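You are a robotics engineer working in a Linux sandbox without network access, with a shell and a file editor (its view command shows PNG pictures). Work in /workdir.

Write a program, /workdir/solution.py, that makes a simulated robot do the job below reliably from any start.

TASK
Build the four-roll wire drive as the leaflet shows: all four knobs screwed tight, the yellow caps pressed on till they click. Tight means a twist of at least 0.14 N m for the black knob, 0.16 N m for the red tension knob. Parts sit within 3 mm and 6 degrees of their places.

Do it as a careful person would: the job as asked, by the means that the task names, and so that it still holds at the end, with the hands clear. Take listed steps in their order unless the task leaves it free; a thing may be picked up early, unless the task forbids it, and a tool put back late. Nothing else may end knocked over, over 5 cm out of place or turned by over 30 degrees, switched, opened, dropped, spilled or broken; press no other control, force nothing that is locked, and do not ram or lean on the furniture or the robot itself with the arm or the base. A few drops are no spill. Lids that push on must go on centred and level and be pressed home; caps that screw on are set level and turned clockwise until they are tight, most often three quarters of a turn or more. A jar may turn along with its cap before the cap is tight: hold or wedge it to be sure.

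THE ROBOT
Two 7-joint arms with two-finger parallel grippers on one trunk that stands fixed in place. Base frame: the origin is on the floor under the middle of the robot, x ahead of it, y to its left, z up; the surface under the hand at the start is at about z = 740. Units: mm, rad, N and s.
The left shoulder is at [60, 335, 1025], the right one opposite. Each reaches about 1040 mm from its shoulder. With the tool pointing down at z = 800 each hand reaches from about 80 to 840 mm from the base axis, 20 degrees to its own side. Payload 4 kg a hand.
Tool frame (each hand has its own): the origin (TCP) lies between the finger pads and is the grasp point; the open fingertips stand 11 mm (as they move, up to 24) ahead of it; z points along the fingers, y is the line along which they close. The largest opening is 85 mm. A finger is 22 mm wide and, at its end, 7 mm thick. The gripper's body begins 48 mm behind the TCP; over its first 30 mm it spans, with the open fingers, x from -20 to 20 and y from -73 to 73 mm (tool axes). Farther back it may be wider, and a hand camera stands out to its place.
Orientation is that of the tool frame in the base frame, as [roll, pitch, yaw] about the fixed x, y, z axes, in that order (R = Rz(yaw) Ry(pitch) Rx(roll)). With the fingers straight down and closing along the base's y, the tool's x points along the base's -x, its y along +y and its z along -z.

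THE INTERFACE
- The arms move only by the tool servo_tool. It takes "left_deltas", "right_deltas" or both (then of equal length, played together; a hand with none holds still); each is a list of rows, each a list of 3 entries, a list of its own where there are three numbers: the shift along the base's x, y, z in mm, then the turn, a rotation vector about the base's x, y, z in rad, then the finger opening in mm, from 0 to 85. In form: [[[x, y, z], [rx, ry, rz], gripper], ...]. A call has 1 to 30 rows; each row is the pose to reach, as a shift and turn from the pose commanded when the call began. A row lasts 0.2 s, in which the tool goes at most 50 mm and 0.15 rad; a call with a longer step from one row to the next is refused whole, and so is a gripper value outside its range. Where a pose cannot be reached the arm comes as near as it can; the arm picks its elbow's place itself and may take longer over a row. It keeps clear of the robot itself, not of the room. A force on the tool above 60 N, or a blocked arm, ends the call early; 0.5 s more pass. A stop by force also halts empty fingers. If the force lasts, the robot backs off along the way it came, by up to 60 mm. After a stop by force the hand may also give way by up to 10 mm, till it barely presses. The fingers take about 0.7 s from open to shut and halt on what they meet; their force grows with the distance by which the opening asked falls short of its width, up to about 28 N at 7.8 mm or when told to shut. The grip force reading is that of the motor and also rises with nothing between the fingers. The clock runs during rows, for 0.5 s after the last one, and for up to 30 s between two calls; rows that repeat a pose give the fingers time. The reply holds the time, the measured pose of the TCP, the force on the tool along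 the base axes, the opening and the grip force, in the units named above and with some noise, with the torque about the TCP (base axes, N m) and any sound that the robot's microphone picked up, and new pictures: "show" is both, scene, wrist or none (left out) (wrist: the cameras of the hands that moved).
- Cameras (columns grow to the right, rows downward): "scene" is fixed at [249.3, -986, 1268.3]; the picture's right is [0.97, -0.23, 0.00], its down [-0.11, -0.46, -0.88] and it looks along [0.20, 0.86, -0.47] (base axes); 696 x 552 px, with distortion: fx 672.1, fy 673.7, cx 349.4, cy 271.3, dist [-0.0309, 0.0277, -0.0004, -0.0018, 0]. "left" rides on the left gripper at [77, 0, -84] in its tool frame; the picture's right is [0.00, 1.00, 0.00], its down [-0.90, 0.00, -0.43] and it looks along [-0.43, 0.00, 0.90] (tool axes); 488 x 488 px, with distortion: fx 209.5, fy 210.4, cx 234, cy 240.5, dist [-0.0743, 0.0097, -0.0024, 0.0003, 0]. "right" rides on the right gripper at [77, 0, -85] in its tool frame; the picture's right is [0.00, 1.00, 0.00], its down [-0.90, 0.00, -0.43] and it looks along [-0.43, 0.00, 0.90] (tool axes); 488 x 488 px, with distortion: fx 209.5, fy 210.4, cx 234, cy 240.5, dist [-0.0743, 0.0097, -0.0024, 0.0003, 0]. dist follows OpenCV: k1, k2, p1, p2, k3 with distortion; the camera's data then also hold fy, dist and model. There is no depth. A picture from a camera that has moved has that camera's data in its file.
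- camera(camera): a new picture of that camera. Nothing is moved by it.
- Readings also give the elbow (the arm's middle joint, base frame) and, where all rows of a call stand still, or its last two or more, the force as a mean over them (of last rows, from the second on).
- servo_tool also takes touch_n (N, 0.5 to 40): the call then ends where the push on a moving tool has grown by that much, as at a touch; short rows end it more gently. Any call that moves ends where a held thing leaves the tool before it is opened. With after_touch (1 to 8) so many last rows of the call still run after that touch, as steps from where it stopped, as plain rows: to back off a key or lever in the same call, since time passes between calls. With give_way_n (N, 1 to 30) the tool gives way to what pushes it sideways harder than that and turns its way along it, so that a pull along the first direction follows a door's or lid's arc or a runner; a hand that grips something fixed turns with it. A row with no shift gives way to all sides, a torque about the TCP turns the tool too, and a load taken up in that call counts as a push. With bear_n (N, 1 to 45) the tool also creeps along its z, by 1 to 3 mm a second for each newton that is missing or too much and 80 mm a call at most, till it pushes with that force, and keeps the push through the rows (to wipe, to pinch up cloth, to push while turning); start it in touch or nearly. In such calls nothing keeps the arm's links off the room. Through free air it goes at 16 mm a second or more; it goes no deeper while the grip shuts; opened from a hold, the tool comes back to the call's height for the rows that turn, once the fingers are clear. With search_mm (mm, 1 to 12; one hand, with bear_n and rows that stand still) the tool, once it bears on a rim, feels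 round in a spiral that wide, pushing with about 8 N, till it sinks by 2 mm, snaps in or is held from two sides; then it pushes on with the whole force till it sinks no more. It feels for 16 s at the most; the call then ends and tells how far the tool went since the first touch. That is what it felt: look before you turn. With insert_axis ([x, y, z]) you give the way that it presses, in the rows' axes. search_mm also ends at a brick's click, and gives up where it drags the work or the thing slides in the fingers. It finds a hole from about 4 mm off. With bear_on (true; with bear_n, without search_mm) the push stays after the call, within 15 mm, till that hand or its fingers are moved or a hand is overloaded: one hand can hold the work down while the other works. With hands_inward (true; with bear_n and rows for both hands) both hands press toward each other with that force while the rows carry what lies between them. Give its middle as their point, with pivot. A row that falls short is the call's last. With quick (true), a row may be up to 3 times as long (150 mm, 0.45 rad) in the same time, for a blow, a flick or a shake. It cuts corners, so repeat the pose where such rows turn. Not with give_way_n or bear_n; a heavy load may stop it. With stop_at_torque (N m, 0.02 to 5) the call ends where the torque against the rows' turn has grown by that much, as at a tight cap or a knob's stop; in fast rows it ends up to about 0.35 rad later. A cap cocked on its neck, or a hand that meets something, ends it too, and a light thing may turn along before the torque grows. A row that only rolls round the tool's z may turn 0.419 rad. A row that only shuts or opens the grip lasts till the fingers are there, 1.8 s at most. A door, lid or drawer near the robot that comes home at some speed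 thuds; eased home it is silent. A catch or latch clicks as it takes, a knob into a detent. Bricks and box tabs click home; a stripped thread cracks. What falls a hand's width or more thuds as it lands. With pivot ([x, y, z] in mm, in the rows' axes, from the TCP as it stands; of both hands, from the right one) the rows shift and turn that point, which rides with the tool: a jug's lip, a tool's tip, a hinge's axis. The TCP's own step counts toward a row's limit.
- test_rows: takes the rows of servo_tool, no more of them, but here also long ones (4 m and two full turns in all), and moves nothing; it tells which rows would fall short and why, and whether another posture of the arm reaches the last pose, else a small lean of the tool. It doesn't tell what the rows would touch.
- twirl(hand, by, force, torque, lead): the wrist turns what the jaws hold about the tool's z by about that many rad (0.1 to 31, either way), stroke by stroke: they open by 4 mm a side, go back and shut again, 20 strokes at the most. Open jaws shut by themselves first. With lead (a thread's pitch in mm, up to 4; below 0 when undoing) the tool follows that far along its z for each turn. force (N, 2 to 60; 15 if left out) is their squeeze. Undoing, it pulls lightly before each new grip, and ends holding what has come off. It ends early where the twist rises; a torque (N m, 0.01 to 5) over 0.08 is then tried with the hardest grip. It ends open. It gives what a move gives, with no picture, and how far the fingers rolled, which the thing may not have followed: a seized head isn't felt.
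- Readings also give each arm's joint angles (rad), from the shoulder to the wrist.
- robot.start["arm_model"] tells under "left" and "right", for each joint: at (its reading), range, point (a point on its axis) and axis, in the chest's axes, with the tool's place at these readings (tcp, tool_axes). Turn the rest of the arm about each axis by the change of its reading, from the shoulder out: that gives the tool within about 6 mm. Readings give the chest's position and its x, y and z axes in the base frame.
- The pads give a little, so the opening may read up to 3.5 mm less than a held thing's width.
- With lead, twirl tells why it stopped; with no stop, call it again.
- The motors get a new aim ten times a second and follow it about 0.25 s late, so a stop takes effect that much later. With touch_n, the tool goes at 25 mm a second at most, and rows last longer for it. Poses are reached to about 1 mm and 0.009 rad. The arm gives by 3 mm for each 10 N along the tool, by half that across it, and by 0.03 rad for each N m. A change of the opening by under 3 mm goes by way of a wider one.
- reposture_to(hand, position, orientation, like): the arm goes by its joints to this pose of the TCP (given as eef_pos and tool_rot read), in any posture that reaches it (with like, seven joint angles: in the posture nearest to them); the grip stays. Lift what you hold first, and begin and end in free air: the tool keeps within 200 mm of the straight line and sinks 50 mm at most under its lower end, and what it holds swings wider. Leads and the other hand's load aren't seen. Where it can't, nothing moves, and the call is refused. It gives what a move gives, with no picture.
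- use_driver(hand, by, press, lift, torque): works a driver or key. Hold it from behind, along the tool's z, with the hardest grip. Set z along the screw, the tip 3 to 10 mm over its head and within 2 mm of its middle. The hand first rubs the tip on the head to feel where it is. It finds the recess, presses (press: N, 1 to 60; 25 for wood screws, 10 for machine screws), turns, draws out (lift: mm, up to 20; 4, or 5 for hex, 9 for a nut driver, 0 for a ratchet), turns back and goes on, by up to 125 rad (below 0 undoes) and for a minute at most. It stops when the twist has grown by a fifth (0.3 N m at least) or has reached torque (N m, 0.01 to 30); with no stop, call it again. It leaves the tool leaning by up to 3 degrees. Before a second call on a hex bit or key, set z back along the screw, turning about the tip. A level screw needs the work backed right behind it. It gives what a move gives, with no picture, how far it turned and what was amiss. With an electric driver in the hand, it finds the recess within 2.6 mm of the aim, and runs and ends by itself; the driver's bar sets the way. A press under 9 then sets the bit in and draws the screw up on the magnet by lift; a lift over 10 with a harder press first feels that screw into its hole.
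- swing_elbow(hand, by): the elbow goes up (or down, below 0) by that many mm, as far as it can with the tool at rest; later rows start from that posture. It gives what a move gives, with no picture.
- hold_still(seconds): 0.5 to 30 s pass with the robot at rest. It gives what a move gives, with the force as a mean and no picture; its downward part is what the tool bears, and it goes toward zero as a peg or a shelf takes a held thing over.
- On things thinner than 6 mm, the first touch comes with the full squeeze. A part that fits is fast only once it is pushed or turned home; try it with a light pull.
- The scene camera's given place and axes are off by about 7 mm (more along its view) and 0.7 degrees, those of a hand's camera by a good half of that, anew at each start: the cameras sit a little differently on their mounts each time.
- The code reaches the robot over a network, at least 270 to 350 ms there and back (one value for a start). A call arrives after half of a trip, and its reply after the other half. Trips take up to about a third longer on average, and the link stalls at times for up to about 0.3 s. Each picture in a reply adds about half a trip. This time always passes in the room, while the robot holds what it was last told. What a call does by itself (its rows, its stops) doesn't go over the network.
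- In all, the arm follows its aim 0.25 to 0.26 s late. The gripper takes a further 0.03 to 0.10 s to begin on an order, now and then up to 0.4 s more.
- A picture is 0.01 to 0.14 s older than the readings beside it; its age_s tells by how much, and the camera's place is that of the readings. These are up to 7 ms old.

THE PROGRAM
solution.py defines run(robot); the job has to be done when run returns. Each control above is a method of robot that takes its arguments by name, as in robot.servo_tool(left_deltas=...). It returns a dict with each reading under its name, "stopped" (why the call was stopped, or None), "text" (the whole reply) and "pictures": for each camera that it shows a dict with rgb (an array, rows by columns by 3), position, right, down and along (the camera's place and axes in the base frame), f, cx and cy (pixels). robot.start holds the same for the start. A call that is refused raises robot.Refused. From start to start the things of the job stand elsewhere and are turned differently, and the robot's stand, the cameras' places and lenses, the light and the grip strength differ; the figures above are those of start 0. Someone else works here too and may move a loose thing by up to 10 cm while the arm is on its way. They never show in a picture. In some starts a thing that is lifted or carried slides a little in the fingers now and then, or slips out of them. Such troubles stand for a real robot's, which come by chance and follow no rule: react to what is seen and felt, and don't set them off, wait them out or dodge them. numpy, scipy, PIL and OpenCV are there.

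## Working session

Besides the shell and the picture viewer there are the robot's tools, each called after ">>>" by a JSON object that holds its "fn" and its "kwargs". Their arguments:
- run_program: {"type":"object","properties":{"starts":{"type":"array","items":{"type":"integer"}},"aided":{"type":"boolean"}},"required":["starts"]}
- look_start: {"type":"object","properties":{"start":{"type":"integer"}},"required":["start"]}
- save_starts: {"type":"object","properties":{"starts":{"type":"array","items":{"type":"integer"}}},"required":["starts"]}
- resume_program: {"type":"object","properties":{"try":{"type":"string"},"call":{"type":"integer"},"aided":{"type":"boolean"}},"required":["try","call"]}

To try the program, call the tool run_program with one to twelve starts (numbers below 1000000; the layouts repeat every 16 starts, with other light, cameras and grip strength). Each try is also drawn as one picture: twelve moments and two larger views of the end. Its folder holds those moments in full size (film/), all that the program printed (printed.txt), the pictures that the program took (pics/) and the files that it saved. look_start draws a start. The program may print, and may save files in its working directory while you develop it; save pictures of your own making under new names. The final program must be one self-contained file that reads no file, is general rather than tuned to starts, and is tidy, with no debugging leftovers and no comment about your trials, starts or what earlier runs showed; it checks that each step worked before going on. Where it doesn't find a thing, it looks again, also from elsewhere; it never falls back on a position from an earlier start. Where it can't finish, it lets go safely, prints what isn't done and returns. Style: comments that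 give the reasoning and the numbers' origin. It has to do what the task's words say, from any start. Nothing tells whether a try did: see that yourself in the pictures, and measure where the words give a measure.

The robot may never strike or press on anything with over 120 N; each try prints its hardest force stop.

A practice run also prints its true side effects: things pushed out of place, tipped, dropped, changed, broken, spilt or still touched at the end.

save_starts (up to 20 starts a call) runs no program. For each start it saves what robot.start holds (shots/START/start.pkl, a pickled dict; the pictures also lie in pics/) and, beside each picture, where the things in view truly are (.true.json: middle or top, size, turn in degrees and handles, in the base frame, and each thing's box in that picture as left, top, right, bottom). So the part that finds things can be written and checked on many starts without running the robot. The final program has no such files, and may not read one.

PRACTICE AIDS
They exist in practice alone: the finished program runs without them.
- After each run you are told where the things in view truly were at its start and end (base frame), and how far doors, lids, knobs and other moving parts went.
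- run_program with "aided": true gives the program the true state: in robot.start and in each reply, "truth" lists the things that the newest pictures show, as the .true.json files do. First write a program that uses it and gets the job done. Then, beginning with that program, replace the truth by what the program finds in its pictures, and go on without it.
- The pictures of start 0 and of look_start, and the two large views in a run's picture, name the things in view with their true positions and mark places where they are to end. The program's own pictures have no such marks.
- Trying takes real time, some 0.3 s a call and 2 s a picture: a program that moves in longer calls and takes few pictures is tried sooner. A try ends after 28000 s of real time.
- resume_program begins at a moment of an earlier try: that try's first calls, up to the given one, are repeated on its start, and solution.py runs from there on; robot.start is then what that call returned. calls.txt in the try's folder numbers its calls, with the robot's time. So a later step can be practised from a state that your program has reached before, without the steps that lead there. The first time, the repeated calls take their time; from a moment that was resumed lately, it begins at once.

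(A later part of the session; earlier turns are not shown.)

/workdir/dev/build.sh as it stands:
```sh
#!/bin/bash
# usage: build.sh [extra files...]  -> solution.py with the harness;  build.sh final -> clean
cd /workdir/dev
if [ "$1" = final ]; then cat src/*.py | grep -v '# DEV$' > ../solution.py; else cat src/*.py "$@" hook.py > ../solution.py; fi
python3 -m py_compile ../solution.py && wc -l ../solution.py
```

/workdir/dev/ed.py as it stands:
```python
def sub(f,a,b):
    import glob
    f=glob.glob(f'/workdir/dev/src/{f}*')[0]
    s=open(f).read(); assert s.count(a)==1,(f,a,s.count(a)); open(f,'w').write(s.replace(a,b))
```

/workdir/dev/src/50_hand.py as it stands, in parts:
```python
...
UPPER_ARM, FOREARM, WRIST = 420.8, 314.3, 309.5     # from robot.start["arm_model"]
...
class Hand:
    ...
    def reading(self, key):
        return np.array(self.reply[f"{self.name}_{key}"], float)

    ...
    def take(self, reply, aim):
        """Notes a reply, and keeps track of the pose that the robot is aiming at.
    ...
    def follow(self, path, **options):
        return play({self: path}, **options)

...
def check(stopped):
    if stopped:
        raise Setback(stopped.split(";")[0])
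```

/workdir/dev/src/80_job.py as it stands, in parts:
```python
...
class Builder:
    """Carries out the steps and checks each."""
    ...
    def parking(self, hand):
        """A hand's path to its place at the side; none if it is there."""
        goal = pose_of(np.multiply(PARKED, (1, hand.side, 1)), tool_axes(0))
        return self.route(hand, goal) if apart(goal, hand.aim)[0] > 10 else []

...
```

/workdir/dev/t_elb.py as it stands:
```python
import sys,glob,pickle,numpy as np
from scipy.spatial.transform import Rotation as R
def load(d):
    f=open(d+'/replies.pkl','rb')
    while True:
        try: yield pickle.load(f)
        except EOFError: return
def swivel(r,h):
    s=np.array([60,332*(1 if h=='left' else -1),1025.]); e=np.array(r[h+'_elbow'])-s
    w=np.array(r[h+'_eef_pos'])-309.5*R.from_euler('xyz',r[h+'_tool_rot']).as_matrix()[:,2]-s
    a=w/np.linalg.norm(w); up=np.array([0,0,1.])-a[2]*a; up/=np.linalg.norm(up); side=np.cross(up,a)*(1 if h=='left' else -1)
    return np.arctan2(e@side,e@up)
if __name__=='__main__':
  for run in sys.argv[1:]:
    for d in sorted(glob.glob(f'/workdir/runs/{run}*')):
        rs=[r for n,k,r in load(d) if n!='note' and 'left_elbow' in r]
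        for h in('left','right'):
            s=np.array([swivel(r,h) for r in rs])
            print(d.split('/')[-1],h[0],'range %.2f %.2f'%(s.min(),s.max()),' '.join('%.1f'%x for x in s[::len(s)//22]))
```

```bash
cd /workdir/dev; cat ed.py; python3 - <<'E'
from ed import sub
sub('50','''    def let_go(self):''','''    def reposture(self, joints):
        """Goes by the joints to the posture nearest to these angles, and ends where it was."""
        try:
            reply = self.robot.reposture_to(hand=self.name, like=joints,
                                            position=self.reading("eef_pos").tolist(),
                                            orientation=self.reading("tool_rot").tolist())
        except self.robot.Refused:      # the next best is to raise the elbow
            reply = self.robot.swing_elbow(hand=self.name, by=UPPER_ARM)
        self.take(reply, self.pose)

    def let_go(self):''')
sub('50','''    def stance(self, pose):''','''    @property
    def twist(self):
        """How far the upper arm has rolled from its plain posture."""
        return abs(self.reading("joint angles")[2])

    def stance(self, pose):''')
sub('80','''MAX_TRIES = 12 ''','''AT_EASE = [-0.94, 0.12, 0, 1.89, 0, 1.13, 0.94]     # either arm's joints there, by the arm model
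MAX_TRIES = 12 ''')
sub('80','''    def travel(self, hand, goal, **options):''','''    def untwist(self, hand):
        """Resets the posture of an arm that has wound itself up, in the free air at the side.

        That happens bit by bit when the upper arm passes the vertical, and in the
        end the first joint's stop keeps the hand from reaching across the bench.
        """
        if hand.twist > 1:
            check(hand.follow(self.parking(hand)))
            hand.reposture(AT_EASE)

    def travel(self, hand, goal, **options):''')
sub('80','''        views = []
        for eye, heading, lean in stops:''','''        views = []
        for hand in self.hands:
            self.untwist(hand)
        for eye, heading, lean in stops:''')
sub('80','''            failed.append(move)     # until it has worked
''','''            self.untwist(hand)
            failed.append(move)     # until it has worked
''')
E
cat > ex10.py <<'E'

def run(robot):
    b = Builder.__new__(Builder)
    r = robot.hold_still(seconds=0.5)
    for h in ('left', 'right'):
        if abs(r[h + '_eef_pos'][1]) < 590: continue
        print(r[h + '_joint angles'], r['clock'])
        if SWING:
            r = robot.swing_elbow(hand=h, by=UPPER_ARM); print('swing', r[h + '_joint angles'], r['clock'], r[h + '_eef_pos'], r['stopped'])
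            try: r = robot.swing_elbow(hand=h, by=UPPER_ARM); print('swing', r[h + '_joint angles'], r['clock'], r[h + '_eef_pos'], r['stopped'])
            except robot.Refused as e: print('refused', e)
        q = robot.reposture_to(hand=h, like=AT_EASE, position=list(r[h + '_eef_pos']), orientation=list(r[h + '_tool_rot']))
        print(q[h + '_joint angles'], q['clock'], r[h + '_eef_pos'], q[h + '_eef_pos'], q['stopped'])
        q = robot.servo_tool(**{h + '_deltas': [[[0, 0, 0], [0, 0, 0], 85]] * 2}); print(q[h + '_eef_pos'])
SWING = 0
E
./build.sh ex10.py; sed -n 60,68p ../runs/016_start2019/calls.txt | cut -c1-150
```

```text
def sub(f,a,b):
    import glob
    f=glob.glob(f'/workdir/dev/src/{f}*')[0]
    s=open(f).read(); assert s.count(a)==1,(f,a,s.count(a)); open(f,'w').write(s.replace(a,b))
1943 ../solution.py
60 271.0 s servo_tool
61 274.3 s servo_tool
62 277.5 s servo_tool
63 280.7 s servo_tool
64 310.4 s servo_tool
65 313.9 s servo_tool
66 315.8 s servo_tool
67 319.1 s servo_tool
68 320.6 s servo_tool
```

>>> {"fn": "resume_program", "kwargs": {"try": "016_start2019", "call": 52, "aided": true}}

```text
start 2019: the program ran to its end; ended at 250 s after 3 calls; force stops 0; side effects: none; picture: runs/017_start2019/film.png
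truly, at the start (base frame, mm): brass pinion middle [457.0, 220.0, 756.0], turned 171.0 degrees; white wire guide middle [389.0, -376.0, 768.0], turned -146.0 degrees; white gear middle [578.0, 60.0, 756.0], turned -179.0 degrees; grooved drive roll middle [524.0, 207.0, 756.0], turned -137.0 degrees; pressure arm middle [626.0, 122.0, 767.0], turned 173.0 degrees; black pressure roll middle [420.0, 71.0, 756.0], turned -88.0 degrees; brass wire guide middle [664.0, 193.0, 768.0], turned -64.0 degrees; white gear middle [659.0, -134.0, 756.0], turned 79.0 degrees; grooved drive roll middle [626.0, -597.0, 746.0], turned 48.0 degrees; pressure arm middle [383.0, -518.0, 767.0], turned 160.0 degrees; black pressure roll middle [374.0, -236.0, 756.0], turned -109.0 degrees; brass wire guide middle [452.0, -327.0, 768.0], turned -16.0 degrees; black knob middle [312.0, 134.0, 753.0], turned 78.0 degrees; yellow axle cap middle [445.0, -157.0, 758.0], turned 164.0 degrees; red tension knob middle [666.0, 8.0, 773.0], turned -157.0 degrees; black knob middle [318.0, -338.0, 752.0], turned 166.0 degrees
truly, at the end (base frame, mm): brass pinion middle [457.0, 220.0, 756.0], turned 171.0 degrees; white wire guide middle [389.0, -376.0, 768.0], turned -146.0 degrees; white gear middle [523.0, -115.0, 806.0], turned 151.0 degrees; grooved drive roll middle [524.0, 207.0, 756.0], turned -137.0 degrees; pressure arm middle [626.0, 122.0, 767.0], turned 173.0 degrees; black pressure roll middle [420.0, 71.0, 756.0], turned -88.0 degrees; brass wire guide middle [664.0, 193.0, 768.0], turned -64.0 degrees; white gear middle [523.0, -205.0, 806.0], turned 51.0 degrees; grooved drive roll middle [626.0, -597.0, 746.0], turned 48.0 degrees; pressure arm middle [383.0, -518.0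, 767.0], turned 160.0 degrees; black pressure roll middle [374.0, -236.0, 756.0], turned -109.0 degrees; brass wire guide middle [452.0, -327.0, 768.0], turned -16.0 degrees; black knob middle [312.0, 134.0, 753.0], turned 78.0 degrees; yellow axle cap middle [445.0, -157.0, 758.0], turned 164.0 degrees; red tension knob middle [666.0, 8.0, 773.0], turned -157.0 degrees; black knob middle [318.0, -338.0, 752.0], turned 166.0 degrees
[1.255, -1.011, 1.134, 1.913, 0.888, 1.73, -0.215] 242.5
[-0.855, 0.122, 0.087, 1.892, -0.009, 1.131, 0.942] 249.0 [260.5, -599.0, 998.7] [260.2, -599.2, 998.5] None
[260.2, -599.1, 998.7]
```

```bash
cd /workdir/dev; python3 - <<'E'
from t_elb import *
for d in sorted(glob.glob('/workdir/runs/01[456]*')):
    n=-1
    for name,k,r in load(d):
        if name=='note': continue
        n+=1
        for h in('left','right'):
            if h+'_deltas' in k and abs(r[h+'_eef_pos'][1])>595 and r[h+'_eef_pos'][2]>995 and abs(r[h+'_joint angles'][2])>1.9: print(d[-13:],n,h,r[h+'_joint angles'])
E
sed -i 's/^SWING = 0/SWING = 1/' ex10.py; ./build.sh ex10.py
```

```text
014_start1023 195 left [1.461, -0.14, 2.375, 1.909, 0.101, 1.133, 0.883]
015_start2007 109 right [-1.826, 1.014, -1.969, 1.857, 0.915, 1.737, -0.204]
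015_start2008 114 right [1.653, -0.126, 2.597, 1.906, 0.073, 1.129, 0.918]
016_start2019 7 right [1.171, -0.225, 1.972, 1.911, 0.227, 1.154, 0.71]
1943 ../solution.py
```

>>> {"fn": "resume_program", "kwargs": {"try": "016_start2019", "call": 52, "aided": true}}

```text
start 2019: the program ran to its end; ended at 243 s after 2 calls; force stops 0; side effects: none; picture: runs/018_start2019/film.png
truly, at the start (base frame, mm): brass pinion middle [457.0, 220.0, 756.0], turned 171.0 degrees; white wire guide middle [389.0, -376.0, 768.0], turned -146.0 degrees; white gear middle [578.0, 60.0, 756.0], turned -179.0 degrees; grooved drive roll middle [524.0, 207.0, 756.0], turned -137.0 degrees; pressure arm middle [626.0, 122.0, 767.0], turned 173.0 degrees; black pressure roll middle [420.0, 71.0, 756.0], turned -88.0 degrees; brass wire guide middle [664.0, 193.0, 768.0], turned -64.0 degrees; white gear middle [659.0, -134.0, 756.0], turned 79.0 degrees; grooved drive roll middle [626.0, -597.0, 746.0], turned 48.0 degrees; pressure arm middle [383.0, -518.0, 767.0], turned 160.0 degrees; black pressure roll middle [374.0, -236.0, 756.0], turned -109.0 degrees; brass wire guide middle [452.0, -327.0, 768.0], turned -16.0 degrees; black knob middle [312.0, 134.0, 753.0], turned 78.0 degrees; yellow axle cap middle [445.0, -157.0, 758.0], turned 164.0 degrees; red tension knob middle [666.0, 8.0, 773.0], turned -157.0 degrees; black knob middle [318.0, -338.0, 752.0], turned 166.0 degrees
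truly, at the end (base frame, mm): brass pinion middle [457.0, 220.0, 756.0], turned 171.0 degrees; white wire guide middle [389.0, -376.0, 768.0], turned -146.0 degrees; white gear middle [523.0, -115.0, 806.0], turned 151.0 degrees; grooved drive roll middle [524.0, 207.0, 756.0], turned -137.0 degrees; pressure arm middle [626.0, 122.0, 767.0], turned 173.0 degrees; black pressure roll middle [420.0, 71.0, 756.0], turned -88.0 degrees; brass wire guide middle [664.0, 193.0, 768.0], turned -64.0 degrees; white gear middle [523.0, -205.0, 806.0], turned 51.0 degrees; grooved drive roll middle [626.0, -597.0, 746.0], turned 48.0 degrees; pressure arm middle [383.0, -518.0, 767.0], turned 160.0 degrees; black pressure roll middle [374.0, -236.0, 756.0], turned -109.0 degrees; brass wire guide middle [452.0, -327.0, 768.0], turned -16.0 degrees; black knob middle [312.0, 134.0, 753.0], turned 78.0 degrees; yellow axle cap middle [445.0, -157.0, 758.0], turned 164.0 degrees; red tension knob middle [666.0, 8.0, 773.0], turned -157.0 degrees; black knob middle [318.0, -338.0, 752.0], turned 166.0 degrees
[1.255, -1.011, 1.134, 1.913, 0.888, 1.73, -0.215] 242.5
t recent call last):
  File "solution.py", line 1940, in run
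    try: _run(PROXY)
         ~~~~^^^^^^^
  File "solution.py", line 1887, in run
    r = robot.swing_elbow(hand=h, by=UPPER_ARM); print('swing', r[h + '_joint angles'], r['clock'], r[h + '_eef_pos'], r['stopped'])
  File "solution.py", line 1921, in call
    try: r = f(**kw)
             ~^^^^^^
           ~~~~~~~~~~~~^^
Refused: 420.8 is not a number from -400 to 400
```

```bash
cd /workdir/dev; cat > ex10.py <<'E'

def run(robot):
    r = robot.hold_still(seconds=0.5); h = 'right'
    def do(name, **k):
        nonlocal r
        try:
            r = getattr(robot, name)(hand=h, **k); print(name, r[h + '_joint angles'], r['clock'], r[h + '_eef_pos'], r['stopped'])
        except robot.Refused as e: print('refused', name, e)
    def rep(like): do('reposture_to', like=like, position=list(r[h + '_eef_pos']), orientation=list(r[h + '_tool_rot']))
    do('swing_elbow', by=400); do('swing_elbow', by=400); rep(AT_EASE)
    rep([2.2, -0.12, 3.0, 1.89, 0, 1.13, 0.94]); rep(AT_EASE)
    rep([-1.826, 1.014, -1.969, 1.857, 0.915, 1.737, -0.204]); rep(AT_EASE)
    rep([-3.0, -0.3, -1.9, 1.89, -0.3, 1.2, 1.2]); rep(AT_EASE)
E
./build.sh ex10.py; cut -c1-230 ../runs/016_start2020/log.txt | grep -n -A400 "===== grooved" | grep -v "show': 'wrist'} .* g 8[45]" | head -120
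```

```text
1941 ../solution.py
237:===== grooved drive roll [574.3  85.  811.8]
238-plan left 52 True part [701.8 156.9 755.8] 0.0 to [574.  85. 837.] [667.98  -0.27  -0.     1.16   1.31] [583.44  -0.45   0.     1.01   2.02]
239-  117 528.2s/867 L 23 {'show': 'wrist'} [702.7, 156.4, 825.4] F [0.34, -0.07, -0.17] Tz -0.01 g 52.6 0.1 j [-0.6, 0.8, 0.6, 1.3, -1.6]  
240-  117 528.2s/867 R 23 {'show': 'wrist'} [260.7, -599.5, 998.5] F [0.03, 0.29, -0.12] Tz 0.0 g 27.1 0.1 j [0.4, 1.9, -0.0, 1.1, 1.0]  
241-seen [702.1 156.9 755.8] 0.0 score 0.93 0.73 TRUE roll d=[-0.1  0.1  0.2] tilt 0 yaw -145.0
242-  118 532.0s/871 L 7 {'touch_n': 12} [702.9, 156.6, 774.5] F [-0.1, -0.5, 0.3] Tz 0.02 g 52.6 0.1 j [-0.6, 0.9, 0.6, 1.2, -1.6]  
243-  119 533.9s/875 L 1  [703.1, 156.9, 775.0] F [-0.12, -0.04, 0.16] Tz -0.01 g 39.6 41.0 j [-0.6, 0.9, 0.6, 1.2, -1.6]  
244-  120 537.1s/881 L 11  [575.6, 86.6, 868.6] F [0.7, -0.2, 0.3] Tz 0.01 g 46.0 0.2 j [-0.6, 1.3, 0.5, 1.1, -2.3]  
245-  121 539.5s/884 L 4 {'show': 'wrist'} [575.6, 86.5, 868.3] F [0.0, -0.12, 0.27] Tz 0.0 g 0.1 31.6 j [-0.6, 1.3, 0.5, 1.1, -2.3]  
246-DROP [19. 62. 54.] [([8.0, 44.0, 26.0], 136), ([-139.0, -74.0, -44.0], 0)]
247-SETBACK harness drop
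248:===== grooved drive roll [574.3  85.  811.8]
249-  122 541.9s/887 L 6 {'show': 'wrist'} [574.6, 86.3, 909.3] F [-0.2, 0.1, -0.4] Tz 0.01 g 7.9 0.1 j [-0.6, 1.2, 0.4, 1.2, -2.3]  
250-  123 549.6s/893 L 30  [557.4, 247.8, 938.6] F [0.0, -0.1, -0.9] Tz 0.04 g 85.2 0.0 j [-1.4, 1.8, 1.2, 1.2, 1.0]  
251-  123 549.6s/893 R 30  [556.0, -188.5, 943.2] F [-1.2, -0.6, 0.7] Tz -0.01 g 84.9 0.0 j [-0.3, 1.8, 0.4, 0.7, 2.0]  
264-STRAY [592.6  84.  825.8] 2.36 406 TRUE roll d=[0.4 0.  0.2] tilt 136 yaw -21.0
265-stock 18 []
266-SETBACK there is no room to grip it
267:===== grooved drive roll [574.3  85.  811.8]
280-stock 17 ['grooved drive roll']
289-stock 17 ['grooved drive roll']
290-plan left 44 True part [445.8 -33.8 755.8] 0.0 to [574.  85. 837.] [534.97  -0.76   0.     0.78   2.33] [583.44  -0.45  -0.     1.01   2.02]
291-  140 689.1s/1113 L 17 {'show': 'wrist'} [445.9, -33.7, 825.3] F [0.1, 0.06, -0.28] Tz 0.0 g 52.5 0.1 j [-0.5, 1.5, 0.4, 0.9, -2.6]  
293-seen [446.3 -34.1 755.8] 0.0 score 0.93 0.68 TRUE roll d=[-0.3  0.1  0.2] tilt 0 yaw -154.0
294-  141 692.7s/1115 L 7 {'touch_n': 12} [445.7, -33.5, 774.9] F [-0.9, 1.0, -1.8] Tz 0.0 g 52.5 0.0 j [-0.4, 1.5, 0.4, 0.8, -2.7]  
295-  142 694.5s/1119 L 1  [445.7, -33.5, 775.2] F [-0.08, 0.02, -0.1] Tz -0.02 g 39.5 41.0 j [-0.4, 1.5, 0.4, 0.8, -2.7]  
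296-  143 697.6s/1125 L 11 {'show': 'wrist'} [575.2, 85.7, 868.9] F [0.8, -0.8, -1.5] Tz 0.0 g 39.5 40.9 j [-0.5, 1.3, 0.4, 1.1, -2.3]  
297-held [-0.14  0.05 -0.01  0.63] [-0.84  0.91 -0.03  0.66]  TRUE roll d=[-0.4 -0.   0.6] tilt 0 yaw -154.0
298-  144 699.1s/1128 L 2  [575.5, 84.9, 868.2] F [-2.5, 1.6, 6.0] Tz -0.01 g 39.5 41.5 j [-0.5, 1.3, 0.4, 1.1, -2.3]  
299-  145 700.7s/1132 L 10 {'touch_n': 7} [575.2, 84.8, 868.1] F [0.5, -0.8, 1.1] Tz 0.0 g 39.5 40.6 j [-0.5, 1.3, 0.4, 1.1, -2.3] ["stopped in row 3 (left hand): the force on the tool changed by as much as was asked; the commanded po
300-  146 713.0s/1170 L 3 {'bear_n': 9, 'search_mm': 5} [579.1, 83.4, 860.6] F [-0.46, -0.13, 6.59] Tz 0.0 g 39.5 40.9 j [-0.4, 1.3, 0.4, 1.1, -2.3] ['the left tool went since the first touch: [3.8, -1.2, -7.6]', 'stopped in row 3 (le
301-left 23.2
302-  147 714.6s/1174 L 8 {'touch_n': 7} [579.4, 83.1, 860.2] F [-0.4, -0.2, -0.6] Tz -0.02 g 39.5 40.9 j [-0.4, 1.3, 0.4, 1.1, -2.3] ["stopped in row 4 (left hand): the force on the tool changed by as much as was asked; the commanded
303-  148 732.1s/1230 L 3 {'bear_n': 9, 'search_mm': 5} [583.0, 95.9, 854.7] F [-0.06, 1.66, 6.82] Tz -0.07 g 38.7 37.3 j [-0.4, 1.3, 0.3, 1.1, -2.2] ['the left tool went since the first touch: [3.0, 13.2, -5.4]'] 
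304-left 17.3
305-  149 733.8s/1236 L 7 {'touch_n': 7} [583.2, 95.4, 852.7] F [0.0, 0.0, -0.8] Tz 0.02 g 38.7 37.0 j [-0.4, 1.3, 0.3, 1.1, -2.2] ["stopped in row 4 (left hand): the force on the tool changed by as much as was asked; the commanded po
306-  150 735.6s/1242 L 6 {'touch_n': 7} [584.1, 96.2, 848.1] F [0.0, 1.5, -0.1] Tz -0.03 g 38.7 36.9 j [-0.4, 1.3, 0.3, 1.1, -2.2] ["stopped in row 5 (left hand): the force on the tool changed by as much as was asked; the commanded p
307-  151 737.2s/1246 L 5 {'touch_n': 7} [583.8, 96.4, 847.9] F [-0.1, 1.2, 0.5] Tz 0.02 g 38.7 37.1 j [-0.4, 1.3, 0.3, 1.1, -2.2] ["stopped in row 4 (left hand): the force on the tool changed by as much as was asked; the commanded po
308-  152 754.3s/1309 L 3 {'bear_n': 9, 'search_mm': 5} [577.8, 100.5, 843.1] F [-1.85, 2.14, 6.76] Tz -0.02 g 38.7 36.9 j [-0.3, 1.3, 0.3, 1.0, -2.2] ['the left tool went since the first touch: [-7.3, 3.4, -4.0]', 'stopped in row 3 (
309-left 5.7
310-  153 756.7s/1315 L 6 {'show': 'wrist'} [577.6, 99.7, 884.1] F [-0.5, 0.2, 0.5] Tz 0.02 g 47.2 0.1 j [-0.3, 1.3, 0.3, 1.1, -2.2]  
311-placed rise inf 0.94 0.15 TRUE gear d=[  0.7  -0.  -11.8] tilt 0 yaw 16.0
312-  154 761.4s/1318 L 16  [574.4, 84.9, 880.9] F [0.36, -0.2, -0.03] Tz -0.02 g 14.1 0.1 j [-0.7, 1.3, 0.6, 1.2, -0.8]  
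313-  155 764.5s/1323 L 12 {'touch_n': 20} [574.9, 80.7, 859.5] F [-1.9, 0.8, 3.4] Tz 0.0 g 14.7 0.0 j [-0.7, 1.3, 0.6, 1.1, -0.8] ["stopped in row 11 (left hand): the force on the tool changed by as much as was asked; the commanded p
314-  156 766.7s/1329 L 7 {'touch_n': 20} [574.4, 79.1, 859.0] F [-0.9, 0.3, 3.2] Tz 0.02 g 14.7 0.1 j [-0.7, 1.3, 0.6, 1.1, -0.8] ["stopped in row 6 (left hand): the force on the tool changed by as much as was asked; the commanded po
315-PRESS 10.8
316-  157 768.4s/1333 L 4  [574.2, 85.5, 897.9] F [-0.6, -0.1, 0.3] Tz 0.01 g 13.7 0.1 j [-0.7, 1.2, 0.5, 1.2, -0.8]  
317-SETBACK it is not down on its seat
318:===== grooved drive roll [574.3  85.  811.8]
319-  158 770.7s/1335 L 6 {'show': 'wrist'} [573.6, 86.8, 937.2] F [-0.7, -0.5, 0.1] Tz -0.01 g 22.0 0.0 j [-0.7, 1.2, 0.5, 1.3, -0.8]  
332-STRAY [564.3 119.4 813. ] 0.4 1113 TRUE roll d=[-0.3  0.6  0. ] tilt 24 yaw 175.0
333-stock 17 ['grooved drive roll']
342-STRAY [564.3 119.4 813. ] 0.4 1113 TRUE roll d=[-0.3  0.6  0. ] tilt 24 yaw 175.0
343-stock 17 ['grooved drive roll']
344-plan left 97 True part [564.3 119.4 813. ] 0.4 to [574.  84. 841.] [499.6   -0.17  -0.6    0.72  -0.63] [584.57  -0.45  -0.     1.02  -1.12]
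345-  169 852.5s/1448 L 23 {'show': 'wrist'} [570.8, 143.0, 880.7] F [-0.06, 0.15, -0.31] Tz -0.01 g 49.9 0.1 j [-1.0, 1.6, 0.5, 0.8, -0.2]  
347-seen [564.3 119.4 813. ] 0.41 score 0.94 0.70 TRUE roll d=[-0.3  0.6  0. ] tilt 24 yaw 175.0
348-  170 856.1s/1451 L 7 {'touch_n': 12} [564.6, 128.9, 834.3] F [-0.5, -0.3, -0.1] Tz 0.0 g 49.9 0.0 j [-0.9, 1.6, 0.5, 0.7, -0.2]  
349-  171 858.1s/1454 L 1  [564.5, 128.1, 834.7] F [-0.06, 0.15, 0.16] Tz 0.04 g 38.9 41.2 j [-0.9, 1.6, 0.5, 0.7, -0.3]  
350-  172 862.6s/1461 L 18 {'show': 'wrist'} [575.5, 83.2, 873.5] F [0.1, -0.2, -1.2] Tz 0.01 g 38.9 41.9 j [-1.0, 1.3, 0.8, 1.3, 0.6]  
351-held [-0.28  0.09 -0.    0.58] [-1.77  1.94 -0.02  0.7 ] SLID TRUE roll d=[-0.5 -1.5  1.7] tilt 2 yaw 105.0
352-  173 864.1s/1464 L 2  [575.1, 81.7, 868.9] F [0.4, -0.5, -1.3] Tz -0.01 g 38.9 41.7 j [-1.0, 1.3, 0.8, 1.3, 0.6]  
353-  174 865.8s/1468 L 9 {'touch_n': 7} [575.1, 80.9, 865.1] F [-0.4, 2.2, 0.1] Tz 0.01 g 38.9 41.2 j [-1.0, 1.3, 0.8, 1.3, 0.6] ["stopped in row 4 (left hand): the force on the tool changed by as much as was asked; the commanded pos
354-  175 867.4s/1472 L 8 {'touch_n': 7} [574.9, 80.8, 865.0] F [-1.0, 0.4, 0.2] Tz -0.03 g 38.9 41.7 j [-1.0, 1.3, 0.8, 1.3, 0.6] ["stopped in row 4 (left hand): the force on the tool changed by as much as was asked; the commanded po
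355-  176 882.0s/1516 L 3 {'bear_n': 9, 'search_mm': 5} [583.8, 83.7, 864.7] F [-0.61, 0.29, 6.73] Tz 0.03 g 38.9 41.7 j [-1.0, 1.3, 0.8, 1.3, 0.6] ['the left tool went since the first touch: [9.0, 2.9, -0.5]'] 
356-left 21.6
357-  177 883.5s/1520 L 8 {'touch_n': 7} [583.1, 83.2, 864.6] F [0.9, 0.4, 1.6] Tz 0.0 g 38.9 41.2 j [-1.0, 1.3, 0.8, 1.3, 0.6] ["stopped in row 3 (left hand): the force on the tool changed by as much as was asked; the commanded pose 
358-  178 901.1s/1576 L 3 {'bear_n': 9, 'search_mm': 5} [577.9, 87.8, 863.8] F [0.15, 0.26, 6.8] Tz -0.01 g 38.9 41.2 j [-1.0, 1.3, 0.8, 1.2, 0.6] ['the left tool went since the first touch: [-4.7, 4.7, -0.8]'] 
359-left 20.7
360-  179 903.0s/1581 L 8 {'touch_n': 7} [577.4, 89.4, 858.6] F [-0.1, -0.1, -0.9] Tz -0.01 g 38.3 41.4 j [-1.0, 1.3, 0.8, 1.2, 0.6] ["stopped in row 5 (left hand): the force on the tool changed by as much as was asked; the commanded 
361-  180 904.6s/1584 L 6 {'touch_n': 7} [578.2, 90.1, 857.3] F [-0.5, 0.7, -0.6] Tz -0.01 g 38.3 41.7 j [-1.0, 1.3, 0.8, 1.2, 0.6] ["stopped in row 4 (left hand): the force on the tool changed by as much as was asked; the commanded p
362-  181 915.2s/1618 L 3 {'bear_n': 9, 'search_mm': 5} [569.0, 95.1, 855.2] F [-0.96, 2.02, 6.68] Tz 0.0 g 38.3 40.7 j [-0.9, 1.4, 0.8, 1.2, 0.6] ['the left tool went since the first touch: [-8.6, 4.7, -1.7]'] 
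363-left 12.1
364-  182 918.0s/1625 L 6 {'show': 'wrist'} [567.7, 95.6, 888.8] F [0.8, 0.0, -0.1] Tz 0.01 g 46.2 0.0 j [-1.0, 1.3, 0.7, 1.3, 0.7]  
365-placed rise inf 0.98 0.18 TRUE gear d=[  0.7  -0.  -11.8] tilt 0 yaw 16.0
366-  183 922.7s/1629 L 16  [574.3, 85.7, 879.5] F [0.17, -0.04, -0.07] Tz 0.0 g 13.8 0.1 j [-0.6, 1.3, 0.5, 1.2, -0.8]  
367-  184 925.6s/1633 L 12 {'touch_n': 20} [574.1, 83.2, 860.1] F [-1.4, 0.6, 3.0] Tz -0.03 g 14.5 0.0 j [-0.6, 1.3, 0.5, 1.1, -0.8] ["stopped in row 11 (left hand): the force on the tool changed by as much as was asked; the commanded
368-  185 927.9s/1639 L 8 {'touch_n': 20} [573.6, 78.5, 858.5] F [-0.7, 1.2, 3.9] Tz 0.01 g 14.8 0.0 j [-0.6, 1.3, 0.5, 1.1, -0.8] ["stopped in row 7 (left hand): the force on the tool changed by as much as was asked; the commanded po
369-  186 930.2s/1646 L 8 {'touch_n': 20} [574.2, 78.4, 858.9] F [-2.3, 1.4, 4.0] Tz 0.02 g 14.8 0.1 j [-0.6, 1.3, 0.5, 1.1, -0.7] ["stopped in row 7 (left hand): the force on the tool changed by as much as was asked; the commanded po
370-PRESS 11.5
371-  187 931.9s/1648 L 4  [574.5, 84.7, 896.1] F [-1.1, 0.1, 0.3] Tz 0.04 g 13.9 0.0 j [-0.6, 1.2, 0.4, 1.2, -0.7]  
372-SETBACK it is not down on its seat
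373:===== grooved drive roll [574.3  85.  811.8]
374-  188 934.3s/1651 L 6 {'show': 'wrist'} [574.4, 85.5, 936.0] F [-0.1, 0.0, 0.2] Tz -0.02 g 21.9 0.1 j [-0.6, 1.2, 0.4, 1.3, -0.7]  
387-STRAY [550.3 125.4 805.4] 0.02 1086 TRUE roll d=[0.7 0.6 0.6] tilt 0 yaw 107.0
388-stock 17 ['grooved drive roll']
397-STRAY [550.3 125.4 805.4] 0.02 1086 TRUE roll d=[0.7 0.6 0.6] tilt 0 yaw 107.0
398-stock 17 ['grooved drive roll']
399-plan right 53 True part [550.3 125.4 805.4] 0.02 to [574.  85. 838.] [686.41   0.75   0.     1.33  -1.53] [673.29   0.68   0.     1.27  -2.25]
401-  199 1020.0s/1755 R 15 {'show': 'wrist'} [551.1, 125.7, 873.7] F [0.37, 0.42, 0.1] Tz 0.02 g 52.2 0.0 j [-0.8, 0.6, 0.7, 1.5, -1.8]  
402-seen [550.2 125.4 805.5] 0.03 score 0.93 0.69 TRUE roll d=[0.8 0.6 0.5] tilt 0 yaw 107.0
403-  200 1023.6s/1757 R 7 {'touch_n': 12} [550.7, 125.9, 825.0] F [0.5, -0.1, -0.1] Tz -0.02 g 52.2 0.0 j [-0.8, 0.7, 0.7, 1.4, -1.8]  
404-  201 1025.6s/1761 R 1  [551.0, 125.9, 825.5] F [-0.03, -0.22, -0.05] Tz -0.01 g 40.3 41.2 j [-0.8, 0.7, 0.7, 1.4, -1.8]  
405-  202 1029.1s/1768 R 13 {'show': 'wrist'} [575.4, 84.3, 869.4] F [-1.1, 0.1, -1.3] Tz -0.03 g 40.3 41.3 j [-0.7, 0.8, 0.6, 1.4, -2.5]  
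406-held [ 0.1   0.05 -0.    0.57] [-0.76  1.14 -0.02  0.57]  TRUE roll d=[0.2 0.7 0.9] tilt 1 yaw 62.0
407-  203 1030.8s/1770 R 2  [575.3, 84.8, 864.2] F [0.1, -0.6, -1.3] Tz 0.04 g 40.3 41.7 j [-0.7, 0.8, 0.6, 1.4, -2.5]  
408-  204 1032.5s/1773 R 9 {'touch_n': 7} [575.0, 85.2, 860.7] F [0.3, -0.4, -1.3] Tz 0.01 g 40.3 41.8 j [-0.7, 0.8, 0.6, 1.4, -2.5] ["stopped in row 4 (right hand): the force on the tool changed by as much as was asked; the commanded
409-  205 1034.3s/1777 R 8 {'touch_n': 7} [575.2, 85.2, 860.0] F [-0.3, 0.1, -0.8] Tz 0.0 g 40.3 40.8 j [-0.7, 0.8, 0.6, 1.4, -2.5] ["stopped in row 4 (right hand): the force on the tool changed by as much as was asked; the commanded 
410-  206 1040.2s/1798 R 3 {'bear_n': 9, 'search_mm': 5} [574.6, 91.2, 852.3] F [-0.28, 2.01, 5.64] Tz 0.04 g 39.3 39.5 j [-0.7, 0.8, 0.6, 1.4, -2.5] ['the right tool went since the first touch: [-0.8, 4.5, -7.2]', 'stopped in row 3 (
411-left 14.2
412-  207 1041.9s/1803 R 6 {'touch_n': 7} [574.8, 91.4, 852.0] F [1.2, 0.0, 1.0] Tz 0.0 g 39.1 38.4 j [-0.7, 0.8, 0.6, 1.4, -2.5] ["stopped in row 4 (right hand): the force on the tool changed by as much as was asked; the commanded po
413-  208 1054.7s/1840 R 3 {'bear_n': 9, 'search_mm': 5} [571.7, 108.5, 840.2] F [-0.34, 1.28, 6.36] Tz -0.04 g 38.7 37.4 j [-0.6, 0.8, 0.6, 1.3, -2.5] ['the right tool went since the first touch: [-3.6, 16.9, -11.9]', 'stopped in row
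414-left 2.1
415-  209 1057.0s/1844 R 6 {'show': 'wrist'} [571.8, 107.4, 880.2] F [0.3, 0.4, 0.9] Tz -0.03 g 47.4 0.1 j [-0.6, 0.7, 0.5, 1.4, -2.5]  
416-placed rise inf 0.95 0.24 TRUE gear d=[  0.7  -1.  -11.8] tilt 0 yaw 17.0
417-  210 1061.8s/1847 R 16  [575.2, 85.8, 878.4] F [0.15, -0.08, 0.12] Tz 0.02 g 14.1 0.1 j [-0.9, 0.8, 0.8, 1.5, -1.0]  
418-  211 1064.8s/1850 R 12 {'touch_n': 20} [574.9, 85.4, 860.8] F [-1.3, -0.9, 1.9] Tz -0.04 g 14.4 0.2 j [-0.9, 0.8, 0.8, 1.4, -1.0] ["stopped in row 10 (right hand): the force on the tool changed by as much as was asked; the comman
419-  212 1067.0s/1855 R 8 {'touch_n': 20} [574.6, 85.8, 860.6] F [-0.7, -0.9, 3.6] Tz 0.0 g 14.4 0.3 j [-0.8, 0.8, 0.8, 1.4, -1.0] ["stopped in row 7 (right hand): the force on the tool changed by as much as was asked; the commanded 
420-PRESS 12.8
421-  213 1068.6s/1857 R 3  [575.7, 85.6, 896.5] F [0.2, 0.8, -0.1] Tz 0.01 g 14.2 0.1 j [-0.8, 0.7, 0.7, 1.5, -1.0]  
422-SETBACK it is not down on its seat
423:===== grooved drive roll [574.3  85.  811.8]
424-  214 1070.9s/1860 R 6 {'show': 'wrist'} [575.6, 84.5, 936.7] F [-0.5, 0.4, 0.0] Tz -0.03 g 21.9 0.1 j [-0.8, 0.6, 0.7, 1.6, -0.9]  
437-STRAY [567.8 115.5 814.6] 0.5 871 TRUE roll d=[ 0.2  0.5 -0.6] tilt 28 yaw 71.0
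438-stock 17 ['grooved drive roll']
447-STRAY [567.8 115.5 814.5] 0.5 870 TRUE roll d=[ 0.2  0.5 -0.5] tilt 28 yaw 71.0
448-stock 17 ['grooved drive roll']
449-SETBACK there is no room to grip it
450:===== grooved drive roll [574.3  85.  811.8]
451-  225 1163.0s/1971 L 30  [544.9, 264.5, 944.7] F [-0.9, -0.1, 1.1] Tz -0.02 g 84.7 0.0 j [-1.4, 1.8, 1.1, 1.1, 1.3]  
```

>>> {"fn": "resume_program", "kwargs": {"try": "016_start2019", "call": 52, "aided": true}}

```text
start 2019: the program ran to its end; ended at 288 s after 10 calls; force stops 0; side effects: none; picture: runs/019_start2019/film.png
truly, at the start (base frame, mm): brass pinion middle [457.0, 220.0, 756.0], turned 171.0 degrees; white wire guide middle [389.0, -376.0, 768.0], turned -146.0 degrees; white gear middle [578.0, 60.0, 756.0], turned -179.0 degrees; grooved drive roll middle [524.0, 207.0, 756.0], turned -137.0 degrees; pressure arm middle [626.0, 122.0, 767.0], turned 173.0 degrees; black pressure roll middle [420.0, 71.0, 756.0], turned -88.0 degrees; brass wire guide middle [664.0, 193.0, 768.0], turned -64.0 degrees; white gear middle [659.0, -134.0, 756.0], turned 79.0 degrees; grooved drive roll middle [626.0, -597.0, 746.0], turned 48.0 degrees; pressure arm middle [383.0, -518.0, 767.0], turned 160.0 degrees; black pressure roll middle [374.0, -236.0, 756.0], turned -109.0 degrees; brass wire guide middle [452.0, -327.0, 768.0], turned -16.0 degrees; black knob middle [312.0, 134.0, 753.0], turned 78.0 degrees; yellow axle cap middle [445.0, -157.0, 758.0], turned 164.0 degrees; red tension knob middle [666.0, 8.0, 773.0], turned -157.0 degrees; black knob middle [318.0, -338.0, 752.0], turned 166.0 degrees
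truly, at the end (base frame, mm): brass pinion middle [457.0, 220.0, 756.0], turned 171.0 degrees; white wire guide middle [389.0, -376.0, 768.0], turned -146.0 degrees; white gear middle [523.0, -115.0, 806.0], turned 151.0 degrees; grooved drive roll middle [524.0, 207.0, 756.0], turned -137.0 degrees; pressure arm middle [626.0, 122.0, 767.0], turned 173.0 degrees; black pressure roll middle [420.0, 71.0, 756.0], turned -88.0 degrees; brass wire guide middle [664.0, 193.0, 768.0], turned -64.0 degrees; white gear middle [523.0, -205.0, 806.0], turned 51.0 degrees; grooved drive roll middle [626.0, -597.0, 746.0], turned 48.0 degrees; pressure arm middle [383.0, -518.0, 767.0], turned 160.0 degrees; black pressure roll middle [374.0, -236.0, 756.0], turned -109.0 degrees; brass wire guide middle [452.0, -327.0, 768.0], turned -16.0 degrees; black knob middle [312.0, 134.0, 753.0], turned 78.0 degrees; yellow axle cap middle [445.0, -157.0, 758.0], turned 164.0 degrees; red tension knob middle [666.0, 8.0, 773.0], turned -157.0 degrees; black knob middle [318.0, -338.0, 752.0], turned 166.0 degrees
swing_elbow [1.257, -0.19, 2.098, 1.913, 0.18, 1.14, 0.768] 245.8 [260.6, -599.0, 998.8] None
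swing_elbow [1.257, -0.19, 2.096, 1.913, 0.18, 1.14, 0.768] 247.0 [260.5, -599.0, 998.6] None
reposture_to [-0.894, 0.12, 0.042, 1.894, -0.003, 1.126, 0.935] 253.6 [260.8, -598.8, 998.1] None
reposture_to [-0.794, 0.119, 0.157, 1.897, -0.019, 1.126, 0.951] 261.9 [260.8, -599.0, 997.9] None
reposture_to [-0.883, 0.12, 0.056, 1.894, -0.007, 1.126, 0.935] 263.3 [260.9, -599.1, 998.1] None
reposture_to [-1.841, 0.972, -1.93, 1.866, 0.894, 1.684, -0.185] 269.3 [260.9, -598.8, 998.2] None
reposture_to [-0.929, 0.126, 0.003, 1.887, 0.0, 1.133, 0.923] 275.3 [260.8, -599.0, 998.6] None
reposture_to [-3.063, -0.407, -1.7, 1.864, -0.428, 1.255, 1.484] 281.8 [260.6, -599.1, 998.3] None
reposture_to [-0.969, 0.124, -0.026, 1.892, -0.009, 1.127, 0.93] 288.3 [260.3, -598.6, 998.0] None
```

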